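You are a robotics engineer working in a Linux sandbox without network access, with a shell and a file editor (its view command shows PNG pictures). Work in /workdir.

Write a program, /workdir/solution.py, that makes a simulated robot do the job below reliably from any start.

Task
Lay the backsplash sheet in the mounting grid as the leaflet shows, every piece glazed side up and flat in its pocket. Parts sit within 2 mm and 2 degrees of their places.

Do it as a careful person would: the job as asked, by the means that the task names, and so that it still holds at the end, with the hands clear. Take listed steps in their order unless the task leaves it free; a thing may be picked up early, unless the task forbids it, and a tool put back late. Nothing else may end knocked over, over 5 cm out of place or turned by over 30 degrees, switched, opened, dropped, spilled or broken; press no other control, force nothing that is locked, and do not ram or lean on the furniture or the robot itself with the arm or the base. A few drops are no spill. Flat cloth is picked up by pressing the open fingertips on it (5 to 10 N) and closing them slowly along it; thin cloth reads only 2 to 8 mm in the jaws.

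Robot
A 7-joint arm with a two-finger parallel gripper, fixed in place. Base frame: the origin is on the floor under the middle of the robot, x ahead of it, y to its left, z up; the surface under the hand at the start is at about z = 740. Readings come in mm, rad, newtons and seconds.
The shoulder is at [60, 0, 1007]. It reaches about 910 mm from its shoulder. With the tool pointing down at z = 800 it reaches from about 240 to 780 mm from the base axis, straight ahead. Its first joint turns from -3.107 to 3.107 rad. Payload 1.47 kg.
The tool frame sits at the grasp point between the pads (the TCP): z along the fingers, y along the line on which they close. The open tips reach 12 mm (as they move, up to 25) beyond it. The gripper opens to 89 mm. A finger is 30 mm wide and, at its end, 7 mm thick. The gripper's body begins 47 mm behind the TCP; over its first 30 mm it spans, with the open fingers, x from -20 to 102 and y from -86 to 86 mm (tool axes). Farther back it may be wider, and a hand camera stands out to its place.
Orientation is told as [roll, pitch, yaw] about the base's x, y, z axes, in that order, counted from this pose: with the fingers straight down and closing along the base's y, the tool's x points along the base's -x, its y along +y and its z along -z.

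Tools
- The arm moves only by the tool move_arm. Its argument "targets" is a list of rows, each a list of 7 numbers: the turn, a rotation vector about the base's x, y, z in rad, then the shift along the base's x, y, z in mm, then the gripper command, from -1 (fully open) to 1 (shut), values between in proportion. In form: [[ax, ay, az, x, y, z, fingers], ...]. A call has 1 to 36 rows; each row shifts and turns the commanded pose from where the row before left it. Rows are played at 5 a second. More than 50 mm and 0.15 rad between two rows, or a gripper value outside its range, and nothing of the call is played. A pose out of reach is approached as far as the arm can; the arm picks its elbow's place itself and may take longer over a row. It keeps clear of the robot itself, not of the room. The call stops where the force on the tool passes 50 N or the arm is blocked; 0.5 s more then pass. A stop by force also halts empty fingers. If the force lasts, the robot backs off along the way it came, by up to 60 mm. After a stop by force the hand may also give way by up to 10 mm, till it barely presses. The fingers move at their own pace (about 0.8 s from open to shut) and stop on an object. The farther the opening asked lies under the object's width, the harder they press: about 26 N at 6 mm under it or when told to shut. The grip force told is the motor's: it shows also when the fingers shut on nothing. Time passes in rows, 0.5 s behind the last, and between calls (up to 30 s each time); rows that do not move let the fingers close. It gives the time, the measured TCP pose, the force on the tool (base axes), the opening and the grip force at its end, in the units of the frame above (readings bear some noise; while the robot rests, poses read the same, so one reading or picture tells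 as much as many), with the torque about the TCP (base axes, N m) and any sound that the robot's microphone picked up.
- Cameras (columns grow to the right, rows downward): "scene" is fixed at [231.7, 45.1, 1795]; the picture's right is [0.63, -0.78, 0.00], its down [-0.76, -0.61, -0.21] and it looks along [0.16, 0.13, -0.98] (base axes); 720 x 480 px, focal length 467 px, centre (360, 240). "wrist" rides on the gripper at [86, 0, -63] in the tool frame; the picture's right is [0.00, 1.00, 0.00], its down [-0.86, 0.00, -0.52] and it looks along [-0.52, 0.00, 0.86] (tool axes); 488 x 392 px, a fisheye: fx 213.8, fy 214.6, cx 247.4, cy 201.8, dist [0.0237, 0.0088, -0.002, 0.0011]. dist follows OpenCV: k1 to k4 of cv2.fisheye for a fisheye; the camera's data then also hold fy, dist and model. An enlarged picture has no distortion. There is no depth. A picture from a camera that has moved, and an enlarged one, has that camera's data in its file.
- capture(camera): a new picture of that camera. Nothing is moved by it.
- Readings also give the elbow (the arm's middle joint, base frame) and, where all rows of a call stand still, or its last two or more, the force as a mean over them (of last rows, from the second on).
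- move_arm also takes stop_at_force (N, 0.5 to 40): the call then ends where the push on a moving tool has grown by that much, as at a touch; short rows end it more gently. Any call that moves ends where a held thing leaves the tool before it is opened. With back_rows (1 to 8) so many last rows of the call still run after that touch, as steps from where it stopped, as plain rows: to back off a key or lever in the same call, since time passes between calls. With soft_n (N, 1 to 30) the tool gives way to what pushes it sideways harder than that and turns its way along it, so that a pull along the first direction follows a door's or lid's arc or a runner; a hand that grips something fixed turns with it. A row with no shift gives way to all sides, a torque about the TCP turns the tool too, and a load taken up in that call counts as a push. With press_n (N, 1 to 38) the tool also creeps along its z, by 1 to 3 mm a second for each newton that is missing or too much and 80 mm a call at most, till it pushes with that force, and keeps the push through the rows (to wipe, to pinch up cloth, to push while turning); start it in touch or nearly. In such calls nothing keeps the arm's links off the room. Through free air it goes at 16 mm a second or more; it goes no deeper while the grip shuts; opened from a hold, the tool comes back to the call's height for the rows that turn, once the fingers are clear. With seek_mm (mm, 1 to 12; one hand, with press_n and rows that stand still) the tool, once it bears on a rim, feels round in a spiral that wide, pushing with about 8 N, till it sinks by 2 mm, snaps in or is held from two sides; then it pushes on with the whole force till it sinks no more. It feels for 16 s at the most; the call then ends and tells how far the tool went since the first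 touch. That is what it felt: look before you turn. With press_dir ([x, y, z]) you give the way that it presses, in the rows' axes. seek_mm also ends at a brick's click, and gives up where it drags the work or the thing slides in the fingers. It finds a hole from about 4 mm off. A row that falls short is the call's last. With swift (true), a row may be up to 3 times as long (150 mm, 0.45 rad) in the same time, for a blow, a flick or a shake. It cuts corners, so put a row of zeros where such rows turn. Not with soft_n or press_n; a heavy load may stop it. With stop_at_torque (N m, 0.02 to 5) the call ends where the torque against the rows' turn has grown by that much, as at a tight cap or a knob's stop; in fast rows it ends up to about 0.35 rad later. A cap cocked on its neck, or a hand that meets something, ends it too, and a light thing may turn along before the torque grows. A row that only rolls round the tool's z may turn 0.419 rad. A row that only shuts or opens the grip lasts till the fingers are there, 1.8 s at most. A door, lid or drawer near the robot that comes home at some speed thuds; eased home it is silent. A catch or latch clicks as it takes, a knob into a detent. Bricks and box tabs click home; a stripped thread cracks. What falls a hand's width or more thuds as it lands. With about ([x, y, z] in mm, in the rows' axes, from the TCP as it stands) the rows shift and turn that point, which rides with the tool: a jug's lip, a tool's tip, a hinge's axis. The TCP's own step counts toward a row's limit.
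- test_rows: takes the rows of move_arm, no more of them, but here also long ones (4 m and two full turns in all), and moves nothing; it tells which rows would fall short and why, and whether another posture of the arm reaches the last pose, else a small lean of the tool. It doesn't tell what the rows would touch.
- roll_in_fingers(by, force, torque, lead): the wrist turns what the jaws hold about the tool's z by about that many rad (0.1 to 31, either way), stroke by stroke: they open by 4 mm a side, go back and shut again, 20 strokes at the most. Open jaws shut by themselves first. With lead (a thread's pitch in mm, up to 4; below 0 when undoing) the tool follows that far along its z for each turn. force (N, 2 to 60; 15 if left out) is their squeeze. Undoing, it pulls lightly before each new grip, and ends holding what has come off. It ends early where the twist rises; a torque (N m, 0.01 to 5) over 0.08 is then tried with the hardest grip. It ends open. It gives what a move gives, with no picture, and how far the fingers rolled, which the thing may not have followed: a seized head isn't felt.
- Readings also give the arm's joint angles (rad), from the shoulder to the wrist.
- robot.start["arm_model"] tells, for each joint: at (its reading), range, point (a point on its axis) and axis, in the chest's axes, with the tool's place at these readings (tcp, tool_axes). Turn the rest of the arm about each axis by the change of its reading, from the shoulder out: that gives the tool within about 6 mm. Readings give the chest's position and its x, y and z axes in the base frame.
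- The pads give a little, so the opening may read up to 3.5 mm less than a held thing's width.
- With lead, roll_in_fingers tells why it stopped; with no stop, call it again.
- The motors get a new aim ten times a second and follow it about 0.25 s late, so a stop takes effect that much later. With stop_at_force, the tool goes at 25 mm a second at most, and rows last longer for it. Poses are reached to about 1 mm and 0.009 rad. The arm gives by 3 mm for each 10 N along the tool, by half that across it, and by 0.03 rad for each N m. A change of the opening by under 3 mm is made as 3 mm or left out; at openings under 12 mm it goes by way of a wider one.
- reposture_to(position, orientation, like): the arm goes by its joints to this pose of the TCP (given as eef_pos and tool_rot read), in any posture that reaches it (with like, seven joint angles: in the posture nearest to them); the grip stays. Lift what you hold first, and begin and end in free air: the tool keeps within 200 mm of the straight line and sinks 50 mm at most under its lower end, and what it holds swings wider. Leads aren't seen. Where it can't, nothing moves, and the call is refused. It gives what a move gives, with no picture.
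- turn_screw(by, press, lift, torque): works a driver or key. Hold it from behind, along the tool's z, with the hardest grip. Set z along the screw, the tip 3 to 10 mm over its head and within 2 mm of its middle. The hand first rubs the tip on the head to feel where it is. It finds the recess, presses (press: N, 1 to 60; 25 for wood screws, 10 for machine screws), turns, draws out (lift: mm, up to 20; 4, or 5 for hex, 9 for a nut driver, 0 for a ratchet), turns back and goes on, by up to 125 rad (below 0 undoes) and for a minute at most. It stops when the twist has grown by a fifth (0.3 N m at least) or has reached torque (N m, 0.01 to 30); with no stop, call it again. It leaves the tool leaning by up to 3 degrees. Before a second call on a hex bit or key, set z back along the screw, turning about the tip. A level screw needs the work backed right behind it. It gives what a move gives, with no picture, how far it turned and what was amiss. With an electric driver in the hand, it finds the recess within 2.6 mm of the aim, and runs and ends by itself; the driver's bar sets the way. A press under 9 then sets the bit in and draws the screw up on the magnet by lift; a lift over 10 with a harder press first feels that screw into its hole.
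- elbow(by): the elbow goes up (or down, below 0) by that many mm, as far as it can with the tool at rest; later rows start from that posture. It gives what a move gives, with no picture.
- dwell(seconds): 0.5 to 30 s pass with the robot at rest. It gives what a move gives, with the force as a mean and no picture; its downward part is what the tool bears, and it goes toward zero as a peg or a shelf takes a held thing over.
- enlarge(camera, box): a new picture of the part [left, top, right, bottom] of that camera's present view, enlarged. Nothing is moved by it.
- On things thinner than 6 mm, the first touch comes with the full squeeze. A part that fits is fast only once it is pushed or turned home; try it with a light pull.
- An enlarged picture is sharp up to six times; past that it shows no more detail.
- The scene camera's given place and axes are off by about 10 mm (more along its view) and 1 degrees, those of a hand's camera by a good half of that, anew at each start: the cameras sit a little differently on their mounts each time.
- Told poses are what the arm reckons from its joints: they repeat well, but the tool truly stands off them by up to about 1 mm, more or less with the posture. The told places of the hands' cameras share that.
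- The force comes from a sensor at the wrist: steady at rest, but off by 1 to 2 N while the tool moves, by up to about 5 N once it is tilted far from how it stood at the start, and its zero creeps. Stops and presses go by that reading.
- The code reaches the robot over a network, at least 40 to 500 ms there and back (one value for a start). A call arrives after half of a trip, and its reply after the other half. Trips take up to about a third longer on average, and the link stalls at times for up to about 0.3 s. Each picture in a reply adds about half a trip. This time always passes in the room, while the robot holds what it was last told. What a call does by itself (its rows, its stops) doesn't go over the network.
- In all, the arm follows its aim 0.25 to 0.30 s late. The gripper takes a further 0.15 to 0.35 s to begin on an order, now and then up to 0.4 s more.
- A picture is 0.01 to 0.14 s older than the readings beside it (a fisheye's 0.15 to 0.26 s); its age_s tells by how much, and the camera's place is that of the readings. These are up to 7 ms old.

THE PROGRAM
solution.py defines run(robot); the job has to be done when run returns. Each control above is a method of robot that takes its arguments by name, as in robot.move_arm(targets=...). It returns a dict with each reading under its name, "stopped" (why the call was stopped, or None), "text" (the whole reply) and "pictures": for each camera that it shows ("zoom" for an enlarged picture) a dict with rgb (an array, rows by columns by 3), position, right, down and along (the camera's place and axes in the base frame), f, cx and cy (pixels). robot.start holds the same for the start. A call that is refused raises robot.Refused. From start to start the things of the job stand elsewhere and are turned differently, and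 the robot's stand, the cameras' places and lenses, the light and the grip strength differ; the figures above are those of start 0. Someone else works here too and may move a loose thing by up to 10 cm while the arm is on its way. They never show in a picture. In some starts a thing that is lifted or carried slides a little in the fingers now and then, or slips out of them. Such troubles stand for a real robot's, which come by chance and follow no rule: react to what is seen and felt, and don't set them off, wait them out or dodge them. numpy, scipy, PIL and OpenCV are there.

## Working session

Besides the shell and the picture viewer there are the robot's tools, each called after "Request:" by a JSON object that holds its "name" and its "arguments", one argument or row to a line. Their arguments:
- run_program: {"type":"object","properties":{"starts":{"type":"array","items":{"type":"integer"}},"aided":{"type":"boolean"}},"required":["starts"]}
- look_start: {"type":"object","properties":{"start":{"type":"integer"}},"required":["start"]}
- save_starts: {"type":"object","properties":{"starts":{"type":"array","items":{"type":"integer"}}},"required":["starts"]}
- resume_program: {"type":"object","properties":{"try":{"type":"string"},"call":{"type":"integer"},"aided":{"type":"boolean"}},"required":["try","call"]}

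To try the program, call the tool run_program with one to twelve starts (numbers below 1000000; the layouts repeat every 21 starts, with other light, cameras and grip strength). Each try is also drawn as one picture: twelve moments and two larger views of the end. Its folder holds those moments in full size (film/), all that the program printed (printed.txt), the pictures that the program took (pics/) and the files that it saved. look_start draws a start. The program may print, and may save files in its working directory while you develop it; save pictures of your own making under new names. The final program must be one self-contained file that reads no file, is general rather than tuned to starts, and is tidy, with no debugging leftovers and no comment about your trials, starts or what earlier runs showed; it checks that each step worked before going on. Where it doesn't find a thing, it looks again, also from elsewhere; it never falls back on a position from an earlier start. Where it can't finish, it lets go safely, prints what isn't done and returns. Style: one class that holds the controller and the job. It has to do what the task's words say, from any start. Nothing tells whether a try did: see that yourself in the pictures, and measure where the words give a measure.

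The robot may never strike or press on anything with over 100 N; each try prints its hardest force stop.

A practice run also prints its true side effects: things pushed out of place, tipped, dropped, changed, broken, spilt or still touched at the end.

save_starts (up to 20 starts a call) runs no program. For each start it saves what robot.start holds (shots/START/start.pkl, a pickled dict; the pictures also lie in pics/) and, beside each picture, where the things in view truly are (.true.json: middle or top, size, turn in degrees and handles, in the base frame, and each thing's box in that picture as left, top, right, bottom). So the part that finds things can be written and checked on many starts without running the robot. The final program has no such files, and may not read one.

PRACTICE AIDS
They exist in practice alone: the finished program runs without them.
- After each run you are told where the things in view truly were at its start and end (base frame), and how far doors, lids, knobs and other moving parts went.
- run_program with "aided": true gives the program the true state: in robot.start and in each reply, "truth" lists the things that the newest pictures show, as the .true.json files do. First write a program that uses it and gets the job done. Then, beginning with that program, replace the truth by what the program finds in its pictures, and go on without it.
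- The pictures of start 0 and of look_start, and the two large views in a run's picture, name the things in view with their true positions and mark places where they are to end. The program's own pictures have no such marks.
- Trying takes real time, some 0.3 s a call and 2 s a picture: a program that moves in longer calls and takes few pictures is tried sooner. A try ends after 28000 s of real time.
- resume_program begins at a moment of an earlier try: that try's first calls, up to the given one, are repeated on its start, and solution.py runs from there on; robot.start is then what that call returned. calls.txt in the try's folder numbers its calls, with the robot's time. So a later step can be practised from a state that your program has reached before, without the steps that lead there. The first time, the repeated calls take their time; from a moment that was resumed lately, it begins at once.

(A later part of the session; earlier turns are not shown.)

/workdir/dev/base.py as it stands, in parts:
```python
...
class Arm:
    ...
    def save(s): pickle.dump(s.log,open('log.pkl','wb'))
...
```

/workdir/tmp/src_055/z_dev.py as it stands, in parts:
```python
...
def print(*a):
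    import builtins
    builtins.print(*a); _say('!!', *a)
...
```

View /workdir/runs/056_start99/film.png

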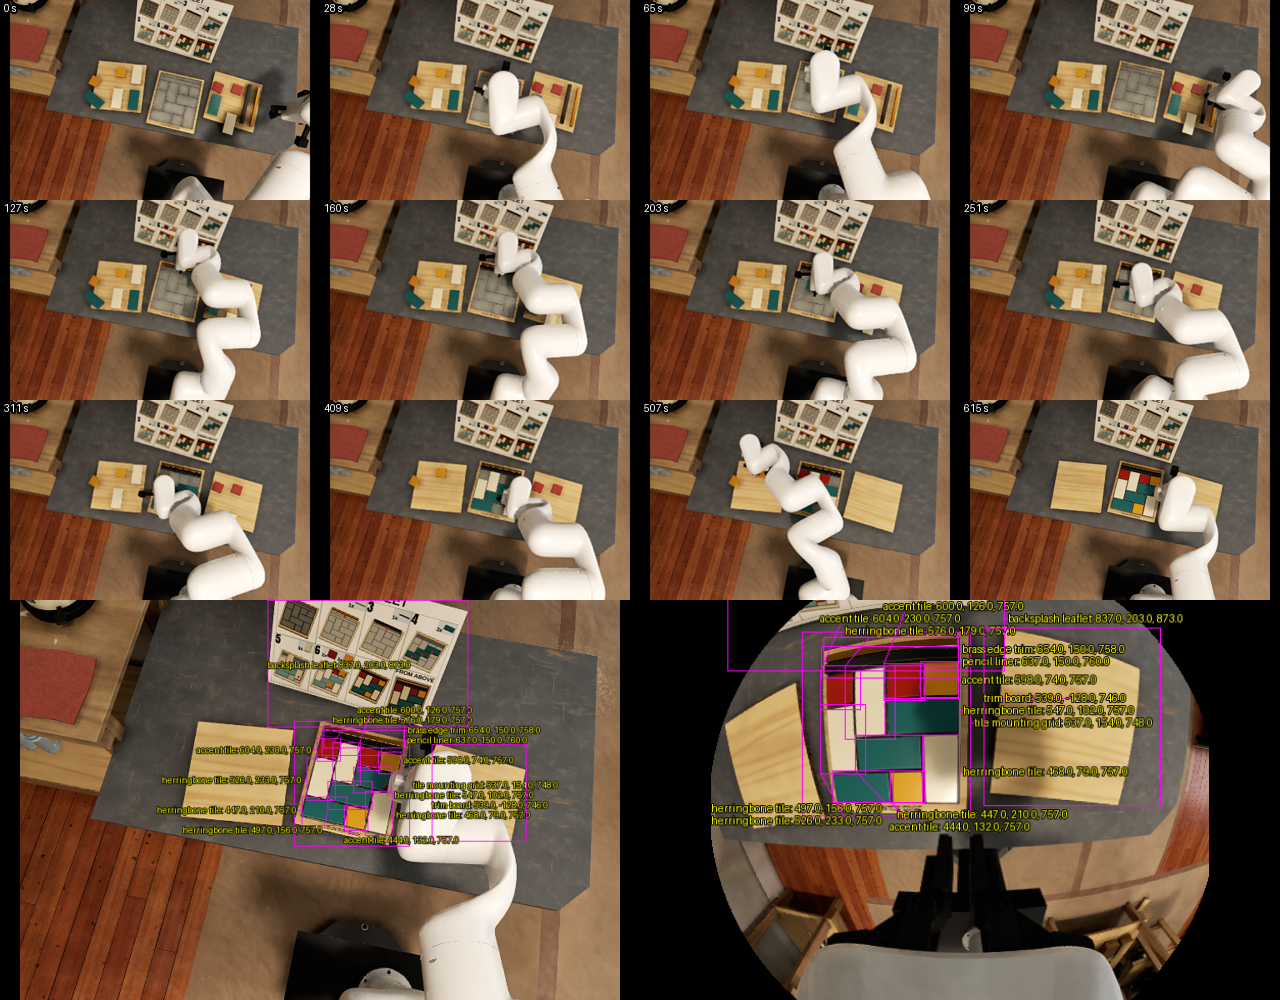

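```bash
cd /workdir; sed -n 1120,1715p solution.py | head -c 29000
```

```text
                self.grid = self.spot_grid(view)
                if self.grid is None:
                    break
                if np.linalg.norm(self.grid[:2, 3] - point[:2]) < 120:
                    return
                point = self.grid[:3, 3]
        raise RuntimeError("the mounting grid isn't to be seen")

    def calibrate(self, views):
        """Fit the grid, and how the camera sits on the hand, to pictures from different poses."""
        self.grid, agreement = self.fit_grid(views, self.grid, (24, 12, 5, 3, 2),
                                             mount_leeway=[5, 5, 8, 0.012, 0.012, 0.012])
        if agreement < 0.8:
            raise RuntimeError("the pictures of the grid don't agree")

    def match_readings(self, views):
        """Make the tool's readings agree with the camera's, from pictures that face all ways."""
        gaps = np.array([offset(view.hand, view.told @ inverse(self.camera)) for view in views])
        slopes = np.vstack([np.c_[view.hand[:2, :3].T, np.eye(3)] for view in views])
        change = np.linalg.lstsq(slopes, gaps[:, :3].ravel(), rcond=None)[0]
        self.bias = self.bias - np.r_[change[:2], 0]
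        self.camera = pose(change[2:], turn(gaps[:, 3:].mean(0))) @ self.camera

    def learn_bench(self):
        """Find the grid, calibrate the camera on it, survey the bench and feel its height."""
        self.mount, views = np.eye(4), []
        self.search_grid()
        facing = yaw_of(self.grid) + np.pi / 2
        for x, angle in ((0, 0), (70, 1.5), (-70, -1.5)):
            self.go(self.overlook(put(self.grid, (x, -10, 0)), facing + angle, 360), rest=2)
            views.append(self.close_up(self.grid_outline(30)))
            self.calibrate(views)
        self.survey()

        self.jaws = 0.0
        for side in (-1, 1):
            spot = put(self.grid, (side * FLOOR_SPOT[0], FLOOR_SPOT[1], self.tip(0) + 35))
            self.travel(self.posed(spot, facing - side * 1.5), rest=2)
            views.append(self.capture())
            if not self.track_grid(views[-1]):
                raise RuntimeError("the grid has been moved")
        self.go(moved(self.aim, -Z * 27), stop_at_force=4)
        if not self.touch(16):
            raise RuntimeError("the grid's floor wasn't felt")
        error = Z * (self.hand[2, 3] - self.tip(0) - self.grid[2, 3])
        self.go(moved(self.aim, Z * 70), rest=2)
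        views.append(self.capture())
        if not self.track_grid(views[-1]):
            raise RuntimeError("the grid has been moved")
        self.table += error[2]
        self.grid = moved(self.grid, error)
        self.boards = [(moved(frame, error), size) for frame, size in self.boards]
        self.calibrate(views)
        self.match_readings(views)

    def prepare(self):
        for _ in range(4):
            try:
                return self.learn_bench()
            except self.troubles as trouble:
                print(f"Looking again: {trouble}")
                self.follow(self.lifted(self.aim, self.table + 280))
        raise RuntimeError("the grid couldn't be made out")

    def track_grid(self, *views, reaches=(5, 2.5, 1.5)):
        """Refine the grid's pose in pictures; returns whether the grid is still there."""
        frame, agreement = self.fit_grid(views, self.grid, reaches, (3, 3, 1e-3, 1e-5, 1e-5, 0.02),
                                         blockers=self.piece_boxes())
        if agreement > 0.55:
            self.grid = frame
        return agreement > 0.55

    def refind_grid(self):
        """Look for the grid where it may have been moved to, from higher and higher up."""
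        last = self.grid
        for height in (190, 260, 370):
            self.travel(self.viewpoint(put(last, corners((100, 100, 0))), height), rest=2)
            view = self.capture()
            self.grid = self.spot_grid(view)
            if self.grid is not None and self.track_grid(view, reaches=(12, 5, 2.5, 1.5)):
                return
            self.grid = last
        raise RuntimeError("the grid isn't where it was")

    def survey(self, shift=np.zeros(3)):
        """Look over the bench from three places and note the leaflet, boards and loose pieces."""
        facing, views = yaw_of(self.grid) + np.pi / 2, []
        xs = (300, 0, -300) if put(inverse(self.grid), self.hand[:3, 3])[0] > 0 else (-300, 0, 300)
        for x in xs:
            point = put(self.grid, shift + (x, 10, 0))
            self.travel(self.overlook(point, facing, 375), rest=2)
            span = level(*self.eye_now()[:2], self.table, facing)
            views.append(self.close_up(put(span, lattice((-290, 270), (-190, 190), [0]))))
        if not self.track_grid(views[1], reaches=(8, 4, 2.5)):
            self.refind_grid()
        self.leaflet = self.find_leaflet(views) or self.leaflet
        self.boards = self.find_boards(views)
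        self.loose, pieces = [], self.find_pieces(views)
        for piece in pieces:
            piece.frame = self.resting(piece.kind, piece.frame, self.boxes())
        self.loose = pieces

    def eye_now(self):
        return put(self.hand, self.camera[:3, 3])

    # ------------------------------------------------------------------ one piece

    def outline(self, kind, frame, margin):
        return put(frame, corners(np.add(SIZES[kind], (2 * margin, 2 * margin, 0))))

    def look_at(self, kind, frame, facing=None, aside=0.0):
        """A close picture of a piece from above."""
        height = 140 + 0.15 * SIZES[kind][0]
        self.travel(self.viewpoint(self.outline(kind, frame, 6), height, facing, aside), rest=2)
        return self.close_up(self.outline(kind, frame, 16))

    def locate(self, piece, views, reaches):
        """Fit a loose piece: flat on what is under it if that suits the pictures, else freely.

        Returns how well the pictures agree.
        """
        length, width, height = SIZES[piece.kind]
        frame, agreement = self.fit_piece(views, piece.kind, piece.frame, reaches,
                                          (10, 10, 6, 0.25 if width > 20 else 0.06, 0.25, 0.3))
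        under = self.ground(put(frame, self.footprint(piece.kind, 10)), self.boxes(piece), -2.0)
        levels = set(np.round(under, 1))
        if np.any(np.isclose(under, self.grid[2, 3] + RIB_HEIGHT)):
            levels.add(self.grid[2, 3])
        free, needed = frame, agreement - 0.15
        slope = abs(free[2, 0]) if piece.kind in BARS else tilt_of(free)
        for z in levels:
            close = slope < 0.17 and abs(z + height / 2 - free[2, 3]) < 3 + length / 50
            if close or agreement < 0.85:
                flat = level(*free[:2, 3], z + height / 2, yaw_of(free))
                flat, support = self.fit_piece(views, piece.kind, flat, (4, 2, 1.2),
                                               (3, 3, 0.15, 1e-4, 1e-4, 0.05))
                if (support > (needed if close else max(needed, agreement + 0.1))
                        and not self.clashes(piece.kind, flat)):
                    frame, agreement, needed = flat, support, support
        if piece.kind in BARS:                      # the jaws will undo any roll
            frame = frame @ pose(axes=turn(-X * np.arctan2(frame[2, 1], frame[2, 2])))
        piece.frame = frame
        return agreement

    def verify(self, piece, agreement):
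        """Give up on a piece that the pictures don't bear out."""
        if agreement < 0.62 or self.clashes(piece.kind, piece.frame):
            self.false_leads.append(piece)
            raise RuntimeError(f"the {piece.kind} piece isn't where it was seen")

    def examine(self, piece, pocket):
        """Look closely at a loose piece, also from both sides if one look may mislead."""
        grip = self.plan_grip(piece, piece.frame, [0], pocket)
        facing = None if grip is None else self.unposed(piece.frame @ grip)[3]
        self.jaws = SIZES[piece.kind][1] + JAW_PLAY
        views = [self.look_at(piece.kind, piece.frame, facing)]
        agreement = self.locate(piece, views, (12, 6, 3, 1.5))
        if agreement > 0.45 and (tilt_of(piece.frame) > 0.01 or self.over_grid(piece.frame, 30)
                                 or piece.kind in BARS):
            facing = self.unposed(self.hand)[3]
            views += [self.look_at(piece.kind, piece.frame, facing, aside) for aside in (45, -45)]
            if piece.kind == "liner":
                self.check_side(piece, views)
            agreement = self.locate(piece, views, (8, 4, 2.5, 1.5))
        self.verify(piece, agreement)
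        return views

    def check_side(self, piece, views):
        """Note it if the liner lies on its side."""
        lying = self.resting(piece.kind, piece.frame, self.boxes(piece))
        for spin in self.spins(piece.kind):
            frame, agreement = self.fit_piece(views, "fallen", lying @ spin, (8, 4, 2.5, 1.5),
                                              (10, 10, 6, 0.06, 0.25, 0.3))
            if agreement > 0.6 and self.shows_back(views, frame):
                piece.kind, piece.frame = "fallen", frame

    def bring_fingers(self, hand):
        """Shut the fingers and bring them a little way over a pose."""
        self.jaws = 0.0
        near = np.linalg.norm(self.aim[:2, 3] - hand[:2, 3]) < 30
        turning = abs(self.twist(hand) - self.twist(self.aim)) > 0.3
        (self.go if near and not turning else self.travel)(moved(hand, Z * 20))

    def feel(self, kind, frame, spot, shift=np.zeros(3), give=0.0):
        """Touch a spot of a piece, which may give way by so much, with the shut fingers.

        Returns how much higher the spot was than thought, or None if nothing was felt.
        """
        facing = None if shift.any() else self.unposed(self.aim)[3]
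        hand = self.plan_press(frame, spot, shift, facing)
        if hand is None:
            raise RuntimeError(f"the {kind} piece is out of reach")
        self.bring_fingers(hand)
        if self.follow(moved(hand, Z * 7), stop_at_force=4, rest=0) and not self.touch(13 + give):
            return None
        return (self.shut_tips(self.hand) - self.shut_tips(hand))[:, 2].mean()

    def drag(self, force, shift, stride=4.0):
        """Press on what the fingers touch, carry it along and rise."""
        pressing = dict(press_n=force, press_dir=[0, 0, -1], stop_at_force=force + 10)
        self.follow(self.aim, rest=2, **pressing)
        self.follow(moved(self.aim, shift), stride=stride, **pressing)
        self.go(moved(self.aim, Z * 20), stride=10.0)

    def push(self, start, end):
        """Come down beside a piece, push it until the fingers truly stand at a pose, back off."""
        self.bring_fingers(start)
        way = unit(end[:3, 3] - start[:3, 3])
        free = self.settle(start, (2, 1, 0.6, 0.02, 0.02, 0.03))
        for _ in range(4):
            missing = (end[:3, 3] - self.hand[:3, 3]) @ way
            if free and missing > 0.4:
                free = self.follow(moved(self.aim, way * missing), stride=2.0, stop_at_force=5)
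        self.go(moved(self.aim, -way * 5), moved(self.aim, Z * 20 - way * 5), stride=10.0)

    def slide(self, piece):
        """Slide a piece to where it can be taken; returns False if there is no such place."""
        plan = self.plan_slide(piece)
        if plan is None:
            return False
        spot, goal = plan
        shift = (goal[:3, 3] - piece.frame[:3, 3]) * (1, 1, 0)
        self.slides.append((piece.frame[:3, 3], unit(shift)))
        give = max(self.headroom(put(piece.frame, [spot * (1, 1, -1)]), self.boxes(piece), 0), 0)
        if self.feel(piece.kind, piece.frame, spot, shift, give) is None:
            raise RuntimeError(f"the {piece.kind} piece wasn't felt")
        self.drag(5, shift)
        piece.frame = goal
        return True

    def roll_over(self, piece):
        """Roll the fallen liner onto its back, with a pad's rubber edge just past its middle."""
        _, width, height = SIZES[piece.kind]
        self.jaws = width + 14
        spot = put(piece.frame, (0, 2 - self.jaws / 2, height / 2 + self.tip(self.jaws) + 3))
        hands = [self.posed(spot, yaw_of(piece.frame @ spin)) for spin in self.spins(piece.kind)]
        hand = min(hands, key=lambda hand: abs(self.twist(hand)))
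        self.travel(moved(hand, Z * 10))
        if not (self.settle(hand, (3, 0.6, 1, 0.02, 0.02, 0.03)) and self.touch(6)):
            raise RuntimeError("the liner wasn't felt")
        self.drag(5, piece.frame[:3, 1] * (width + 1), stride=2.0)
        piece.frame = moved(piece.frame, piece.frame[:3, 1] * 0.6 * width)

    def approach(self, piece, grip, spare=0.0):
        """Bring the open jaws over a piece."""
        self.jaws = SIZES[piece.kind][1] + JAW_PLAY + spare
        above = piece.frame @ grip @ pose(-Z * 25)
        if np.linalg.norm(offset(self.aim, above) * (1, 1, 1, 100, 100, 100)) > 10:
            self.travel(above, rest=2)

    def grasp(self, piece, grip, spare=0.0):
        """Shut the jaws on a piece, which may be wider by so much for lying askew."""
        kind, width = piece.kind, SIZES[piece.kind][1]
        self.approach(piece, grip, spare)
        if not self.settle(piece.frame @ grip, (1.5, 1.0, 0.45, 0.012, 0.012, 0.02)):
            raise RuntimeError(f"something is in the way of taking the {kind} piece")
        self.set_jaws(max(width - 8, 0))
        if not width - 4 < self.reading["opening"] < width + 2 + spare:
            raise RuntimeError(f"the jaws missed the {kind} piece")
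        self.loose = [other for other in self.loose if other is not piece]
        self.held, piece.in_hand = piece, inverse(self.hand) @ piece.frame

    def pick(self, piece, grip):
        """Take a piece, measure how it sits in the jaws and lift it off."""
        self.grasp(piece, grip)
        piece.in_hand = self.squared(piece.in_hand)
        self.check_hold(GRASPED)
        self.centres.append(piece.in_hand[1, 3])
        piece.in_hand[1, 3] = np.median(self.centres)
        self.go(moved(self.aim, Z * 6), stride=6.0)

    def squared(self, in_hand):
        """A piece's pose in the hand once the pads have centred it and laid its sides flat."""
        across = in_hand[:3, :2] @ np.round(in_hand[1, :2])
        result = pose(axes=turn(np.cross(across, Y)) @ in_hand[:3, :3])
        return moved(result, (in_hand[0, 3], np.median(self.centres or [0]), in_hand[2, 3]))

    def check_hold(self, holds):
        """Measure how the held piece sits in the fingers, where it may have slid."""
        piece = self.held
        if not self.holding():
            raise RuntimeError(f"the {piece.kind} piece has slipped out")
        view = self.close_up(self.outline(piece.kind, self.hand @ piece.in_hand, 14))
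        hand = view.told @ inverse(self.camera)     # steadier than the tool's own reading
        before = hand @ piece.in_hand
        if piece.kind not in BARS:
            view.blockers = []
        order = [0, 1, 2, 3, 4, 5] if abs(piece.in_hand[1, 1]) > 0.7 else [1, 0, 2, 4, 3, 5]
        best = 0.4
        for handicap, reaches, leeway in holds:
            frame, agreement = self.fit_piece([view], piece.kind, before, reaches,
                                              np.take(leeway, order))
            score = agreement - handicap - 0.08 * abs(offset(before, frame)[order[0]])
            if score > best:
                best, piece.in_hand = score, inverse(hand) @ frame

    def let_go(self):
        """Open just enough and rise off the piece, which is loose again until it is checked."""
        piece, self.held = self.held, None
        self.set_jaws(SIZES[piece.kind][1] + JAW_PLAY)
        self.go(moved(self.aim, Z * 20), stride=10.0, rest=0)
        return piece

    def hover(self, place):
        """The tool pose that holds the piece just over a place, or None if there is none."""
        way = self.placing(self.held.kind, self.held.in_hand, place)
        if way is None:
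            return None
        hand = way[1] @ inverse(self.held.in_hand)
        return self.lifted(hand, self.ground(put(hand, self.load()), self.boxes(), 12).max() + 6)

    def rim_viewpoint(self, hand, inset):
        """A tool pose near another, from which the camera sees the grid's rim past the load."""
        hand = moved(hand, inset * unit((self.grid - hand)[:3, 3] * (1, 1, 0)))
        way = heading(self.unposed(hand)[3])
        rim = (self.grid_outline(0) @ way).max()
        missing = max(rim - 25 - put(hand, self.camera[:3, 3]) @ way, 0)
        for rise in (0, 30, 60):
            spot = moved(hand, way * max(missing - 0.4 * rise, 0))
            height = self.ground(put(spot, self.load()), self.boxes(), 30).max() + CLEARANCE
            spot = self.lifted(spot, height + rise)
            if self.within_reach(spot, 1.0) and self.clears_leaflet(spot, self.jaws, self.load()):
                return spot
        return self.lifted(hand, self.table + 110)

    def line_up(self, pocket):
        """Bring the held piece over its pocket by sight; returns the tool's pose for laying it."""
        for inset in (10, 20, 30, 40):
            above = self.hover(self.grid @ pocket.place)
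            if above is None:
                return None
            self.travel(self.rim_viewpoint(above, inset), rest=2)
            views = [self.capture()]
            if self.track_grid(*views):
                self.travel(above, rest=2)
                self.check_hold(CARRIED)
                views.append(self.capture())
            if len(views) == 1 or not self.track_grid(*views):
                self.refind_grid()
                continue
            way = self.placing(self.held.kind, self.held.in_hand, self.grid @ pocket.place)
            if way is None:
                return None
            goal = way[1] @ inverse(self.held.in_hand)
            if np.linalg.norm(offset(self.hand, goal)[:2]) < 15:
                return goal
        raise RuntimeError("the pocket couldn't be lined up")

    def insert(self, pocket):
        """Lower the held piece into its pocket as far as the fingers can go with it."""
        length, width, _ = SIZES[self.held.kind]
        tolerances = (0.4, 0.4, 0.7, 0.02, 0.01, 0.6 / length)
        for _ in range(3):
            goal = self.line_up(pocket)
            if goal is None:
                return False
            bottom = put(goal, self.load())[:, 2].min() - self.grid[2, 3]
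            lowest = max(-bottom - 8, 0.5 - self.finger_room(goal, width, width + JAW_PLAY))
            ready = max(RIB_HEIGHT + 1.5 - bottom, lowest)
            if not self.settle(moved(goal, Z * ready), tolerances):
                self.settle(moved(goal, Z * (ready + 4)), tolerances)
            met = self.touch(self.hand[2, 3] - goal[2, 3] - lowest, 4.0)
            miss = self.hand[:3, 3] - goal[:3, 3]
            if bottom + miss[2] < RIB_HEIGHT - 1.5 or not met and np.hypot(*miss[:2]) < 1.1:
                break
        pocket.blocked = met and bottom + miss[2] > max(RIB_HEIGHT, bottom + lowest) + 2.5
        if pocket.blocked:
            raise RuntimeError(f"something lies in the pocket for the {pocket.kind} piece")
        return True

    def set_down(self):
        """Put the held piece on the nearest free spot of a board."""
        piece, boxes = self.held, self.boxes()
        now = self.hand @ piece.in_hand
        steps = lattice(range(-100, 101, 20), range(-100, 101, 20), [0])
        spots = [spot for frame, _ in self.boards for spot in put(frame, steps)]
        for spot in sorted(spots, key=lambda spot: np.linalg.norm(spot - now[:3, 3])):
            for angle in np.radians([0, 30, -30, 60, -60, 90]):
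                place = self.lies_well(piece.kind, level(*spot, yaw_of(now) + angle), boxes)
                above = None if place is None else self.hover(place)
                if above is not None:
                    self.travel(above)
                    self.touch(40, 3.0)
                    piece.frame = place
                    self.loose.append(self.let_go())
                    return
        raise RuntimeError(f"no free spot for the {piece.kind} piece")

    def shows(self, view, kind, frame):
        """Whether a piece's face has the colour of its glaze in a picture."""
        points = self.face_points(kind, frame)
        rgb = self.sample(view, points)[self.visible(view, points)]
        return len(rgb) > 0 and self.glaze_measure(view, kind, frame)(rgb).mean() > 0.35

    def confirm(self, pocket):
        """Feel and see that a piece lies flat in its pocket; work it in with a fingertip if not."""
        kind = pocket.kind
        for nudges_left in range(1 if kind in BARS else 4, -1, -1):
            place = self.grid @ pocket.place
            proud = self.feel(kind, place, Z * SIZES[kind][2] / 2)
            self.go(moved(self.aim, Z * 15), stride=15.0, rest=0)
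            pocket.blocked = proud is not None and proud > SEATED
            if proud is None or proud < -2.5:
                break
            facing = self.unposed(self.hand)[3]
            if not pocket.blocked:
                return any(self.shows(self.look_at(kind, place, facing, aside), kind, place)
                           for aside in (0, 60, -60))
            view = self.look_at(kind, place, facing)
            frame, agreement = self.fit_piece(
                [view], kind, moved(place, Z * proud), (8, 4, 2.5, 1.5), (4, 4, 3, 0.1, 0.05, 0.05),
                self.piece_boxes())
            if (agreement < 0.55 or not nudges_left or proud > RIB_HEIGHT + 3
                    or not self.track_grid(self.capture())):
                break
            self.work_in(kind, frame, self.grid @ pocket.place)
        return False

    def work_in(self, kind, frame, place):
        """Bring a piece that lies on the ribs over its pocket.

        It is pushed if there is room for that; else a tile is dragged by its raised part.
        """
        pushes = [self.plan_push(kind, frame, place), kind == "liner" and self.plan_tuck(place)]
        for push in filter(None, pushes):
            self.push(*push)
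        if any(pushes) or kind in BARS:
            return
        flat, home = level(*frame[:3, 3], yaw_of(frame)), (place - frame)[:3, 3] * (1, 1, 0)
        raised = min(SIDES, key=lambda side: home @ flat[:3, :3] @ side)
        spot = raised * np.maximum(np.divide(SIZES[kind], 2) - 24, 0) + Z * SIZES[kind][2] / 2
        stroke = home + 8 * unit(home)
        if self.feel(kind, flat, spot, stroke) is not None:
            self.drag(9, stroke)

    def lift_out(self, pocket):
        """Take out a bar that has rolled off a rib, and put it down where it lies flat again.

        A liner that a push hasn't seated leans away from the trim, and the jaws lean with it.
        """
        kind, width, spare = pocket.kind, SIZES[pocket.kind][1], 5.0
        leaning = np.multiply(LINER_LEANING, kind == "liner")
        piece = SimpleNamespace(kind=kind, frame=nudged(self.grid @ pocket.place, leaning), score=1)
        grip = self.grips(kind, [0])[0][1]
        way = self.placing(kind, inverse(grip), piece.frame)
        if way is None:
            raise RuntimeError(f"the {kind} piece is out of reach")
        hand = way[1] @ grip
        hand = hand @ pose(Z * (self.finger_room(hand, width, width + JAW_PLAY + spare) - 0.8))
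        self.grasp(piece, inverse(piece.frame) @ hand, spare)
        pocket.blocked = False
        self.go(moved(self.aim, Z * 6), stride=6.0)
        self.set_down()

    # ------------------------------------------------------------------ the job

    def choose(self, pocket):
        """The piece to go on with: whatever lies over the pocket, else the handiest of its kind."""
        place = self.grid @ pocket.place
        pieces = [piece for piece in self.loose if self.covers(
            pocket.kind, place, put(piece.frame, self.footprint(piece.kind, 8)), 0).any()]
        if pocket.blocked and not pieces:
            pieces = [SimpleNamespace(kind=pocket.kind, frame=moved(place, Z * 3), score=0)]
        pocket.blocked = False
        pieces = pieces or [piece for piece in self.loose if piece.kind == pocket.kind]
        if not pieces:
            raise RuntimeError(f"no loose {pocket.kind} piece is in sight")
        return max(pieces, key=lambda piece: piece.frame[2, 3] / 20 + 2 * piece.score
                   - np.linalg.norm(piece.frame[:3, 3] - SHOULDER) / 300)

    def attempt(self, pocket):
        """One go at filling a pocket, at clearing it, or at making a piece easier to take."""
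        kind, felt_proud, piece = pocket.kind, pocket.blocked, self.choose(pocket)
        views = self.examine(piece, pocket)
        if piece.kind == "fallen":
            return self.set_upright(piece)
        if piece.kind != kind:
            return self.relocate(piece, self.carry_aside, self.slide)
        self.visits.append(piece.frame[:3, 3])
        visits = np.sum(np.linalg.norm(self.visits - piece.frame[:3, 3], axis=1) < 8)
        usable = PITCHES if kind in BARS else PITCHES[:3]
        grip = self.plan_grip(piece, piece.frame, usable, pocket) if visits % 3 else None
        home = self.pocket_at(kind, piece.frame, 10)
        if home and home.kind == kind and not home.filled:
            proud = offset(self.grid @ home.place, piece.frame)[2]
            if proud < RIB_HEIGHT + 2 if grip is None else proud < SEATED and not felt_proud:
                self.loose = [other for other in self.loose if other is not piece]
                return self.sign_off(home)
        if grip is not None:
            self.approach(piece, grip)
            views.append(self.close_up(self.outline(kind, piece.frame, 10)))
            self.verify(piece, self.locate(piece, views, (4, 2.5, 1.5)))
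            if not self.can_take(kind, piece.frame @ grip, self.boxes(piece)):
                grip = self.plan_grip(piece, piece.frame, usable, pocket)
        if grip is None:
            return self.relocate(piece, self.slide, self.carry_aside)
        self.pick(piece, grip)
        if not self.insert(pocket):
            return self.set_down()
        self.let_go()
        return self.sign_off(pocket)

    def sign_off(self, pocket):
        pocket.filled = self.confirm(pocket)
        if pocket.blocked and pocket.kind in BARS:
            self.lift_out(pocket)
        elif not pocket.filled:
            raise RuntimeError(f"the {pocket.kind} piece didn't go into its pocket")

    def carry_aside(self, piece):
        """Take a piece in any way and put it on a free spot; returns False if there is no grip."""
        grip = self.plan_grip(piece, piece.frame, PITCHES)
        if grip is not None:
            self.pick(piece, grip)
            self.set_down()
        return grip is not None

    @staticmethod
    def relocate(piece, *means):
        """Bring a piece elsewhere by the first means that suits it."""
        if not any(way(piece) for way in means):
            raise RuntimeError(f"the {piece.kind} piece can't be taken as it lies")

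    def set_upright(self, piece):
        """One step toward turning the fallen liner glazed side up; then it is looked at anew."""
        if self.lies_well(piece.kind, piece.frame, self.boxes(piece)) is not None:
            self.roll_over(piece)
        else:
            self.relocate(piece, self.carry_aside, self.slide)
        piece.kind = "liner"

    def free_hand(self):
        """After a mishap: put down what is still held, and rise."""
        if self.holding():
            with suppress(*self.troubles):
                self.set_down()
        holding, self.held = self.holding(), None
        if holding:
            self.touch(60, 3.0)
        self.jaws = min(max(self.jaws, self.reading["opening"] + JAW_PLAY), FULL_OPENING)
        self.follow(self.aim, self.lifted(self.aim, self.table + 70))

    def fill(self, pocket):
        """Fill a pocket; after each mishap the bench is looked over anew, from other places."""
        lost = False
        for number in range(12):
            try:
                if lost:
                    self.survey(45 * heading(2.4 * number))
                if abs(self.reading["joint angles"][2]) > 0.6:
                    self.go(self.lifted(self.aim, self.table + 120))
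                    self.reposture(self.aim)
                lost = False
                self.attempt(pocket)
            except self.troubles as trouble:
                print(f"Looking again: {trouble}")
                self.free_hand()
                lost = True
            if pocket.filled:
                return
        raise RuntimeError(f"a {pocket.kind} piece couldn't be laid")

    def inspect(self):
        """Look over the whole sheet; returns whether every piece is still in its pocket."""
        facing, doubtful = yaw_of(self.grid) + np.pi / 2, self.pockets
        for x in (0, 110, -110):
            self.travel(self.overlook(put(self.grid, (x, -10, 0)), facing, 320), rest=2)
            view = self.close_up(self.grid_outline(30))
            if not self.track_grid(view):
                se
```

```bash
cd /workdir; sed -n 1,32p runs/056_start99/calls.txt | cut -c1-170; python3 - <<'EOF'
import glob
from PIL import Image, ImageDraw
W=Image.new("RGB",(4*400,3*400))
for i,s in enumerate(range(95,107)):
    f=sorted(glob.glob(f"runs/056_start{s}/pics/*zoom*.png"))[-1]
    im=Image.open(f).convert("RGB"); im.thumbnail((398,398))
    ImageDraw.Draw(im).text((4,4),str(s),fill="yellow")
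    W.paste(im,((i%4)*400,(i//4)*400))
W.save("tmp/ends056.png")
fs=sorted(glob.glob("runs/056_start99/pics/*.png"))[:14]
print(fs)
EOF
tail -42 solution.py
```

```text
1 3.7 s reposture_to
2 3.9 s capture
3 6.5 s reposture_to
4 6.7 s capture
5 9.3 s move_arm
6 9.5 s enlarge
7 13.6 s move_arm
8 13.8 s enlarge
9 20.5 s move_arm
10 20.8 s enlarge
11 25.0 s move_arm
12 25.2 s enlarge
13 27.9 s move_arm
14 28.0 s enlarge
15 30.7 s move_arm
16 30.9 s enlarge
17 39.2 s move_arm
18 39.4 s capture
19 41.6 s move_arm
20 43.8 s reposture_to
21 44.0 s capture
22 46.8 s move_arm
23 46.9 s enlarge
24 51.0 s move_arm
25 51.2 s enlarge
26 58.1 s move_arm
27 58.3 s enlarge
28 62.6 s move_arm
29 62.8 s enlarge
30 65.4 s move_arm
31 65.6 s enlarge
32 68.2 s move_arm
['runs/056_start99/pics/000_scene.png', 'runs/056_start99/pics/000_wrist.png', 'runs/056_start99/pics/002_wrist.png', 'runs/056_start99/pics/005_wrist.png', 'runs/056_start99/pics/007_zoom.png', 'runs/056_start99/pics/010_zoom.png', 'runs/056_start99/pics/013_zoom.png', 'runs/056_start99/pics/015_zoom.png', 'runs/056_start99/pics/018_zoom.png', 'runs/056_start99/pics/020_zoom.png', 'runs/056_start99/pics/023_wrist.png', 'runs/056_start99/pics/026_wrist.png', 'runs/056_start99/pics/029_zoom.png', 'runs/056_start99/pics/031_zoom.png']
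            except self.troubles as trouble:
                print(f"Looking again: {trouble}")
                self.free_hand()
                lost = True
            if pocket.filled:
                return
        raise RuntimeError(f"a {pocket.kind} piece couldn't be laid")

    def inspect(self):
        """Look over the whole sheet; returns whether every piece is still in its pocket."""
        facing, doubtful = yaw_of(self.grid) + np.pi / 2, self.pockets
        for x in (0, 110, -110):
            self.travel(self.overlook(put(self.grid, (x, -10, 0)), facing, 320), rest=2)
            view = self.close_up(self.grid_outline(30))
            if not self.track_grid(view):
                self.refind_grid()
            doubtful = [p for p in doubtful if not self.shows(view, p.kind, self.grid @ p.place)]
            if not doubtful:
                return True
        for pocket in doubtful:
            pocket.filled = False
        return False

    def run(self):
        try:
            self.prepare()
            for _ in range(3):
                for pocket in self.pockets:
                    if not pocket.filled:
                        self.fill(pocket)
                if self.inspect():
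                    break
                self.survey()
        except self.troubles as trouble:
            print(f"Stopped: {trouble}")
        self.free_hand()
        missing = [pocket.kind for pocket in self.pockets if not pocket.filled]
        print(f"Not laid: {', '.join(missing)}" if missing else "The sheet is laid.")


def run(robot):
    SheetLayer(robot).run()
```

View /workdir/tmp/ends056.png

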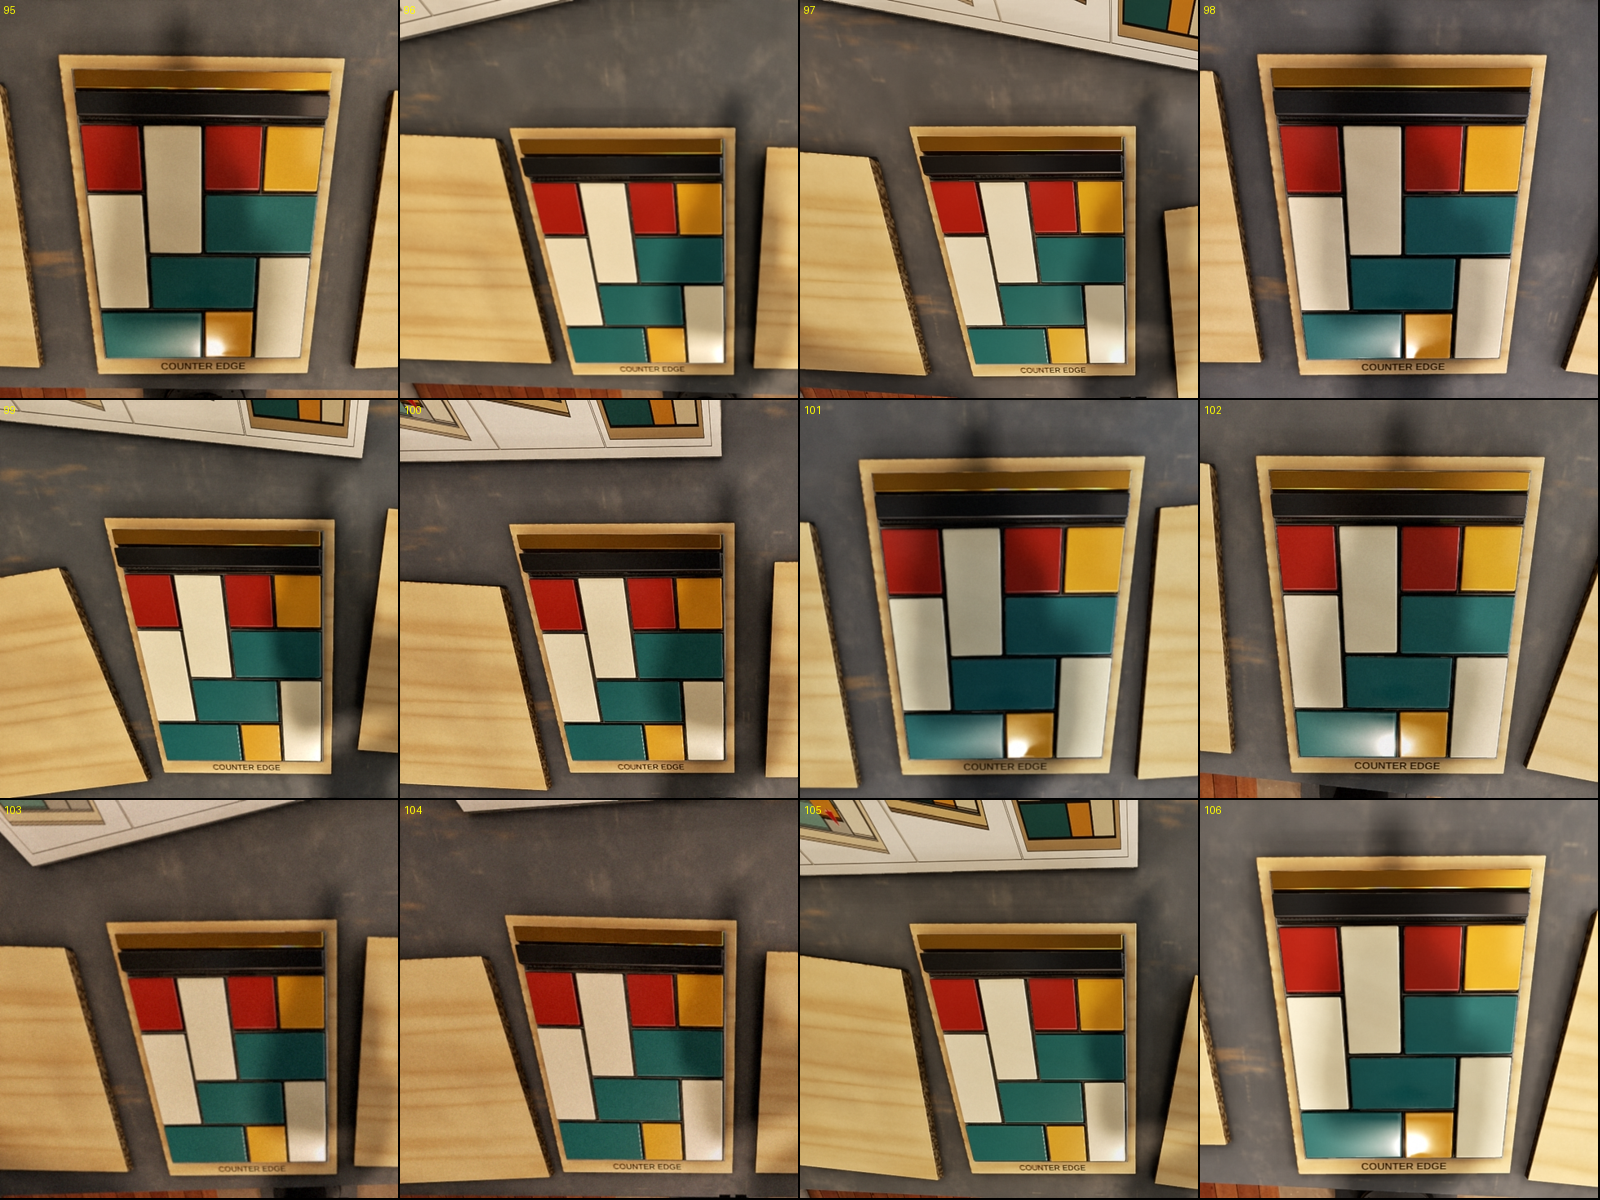

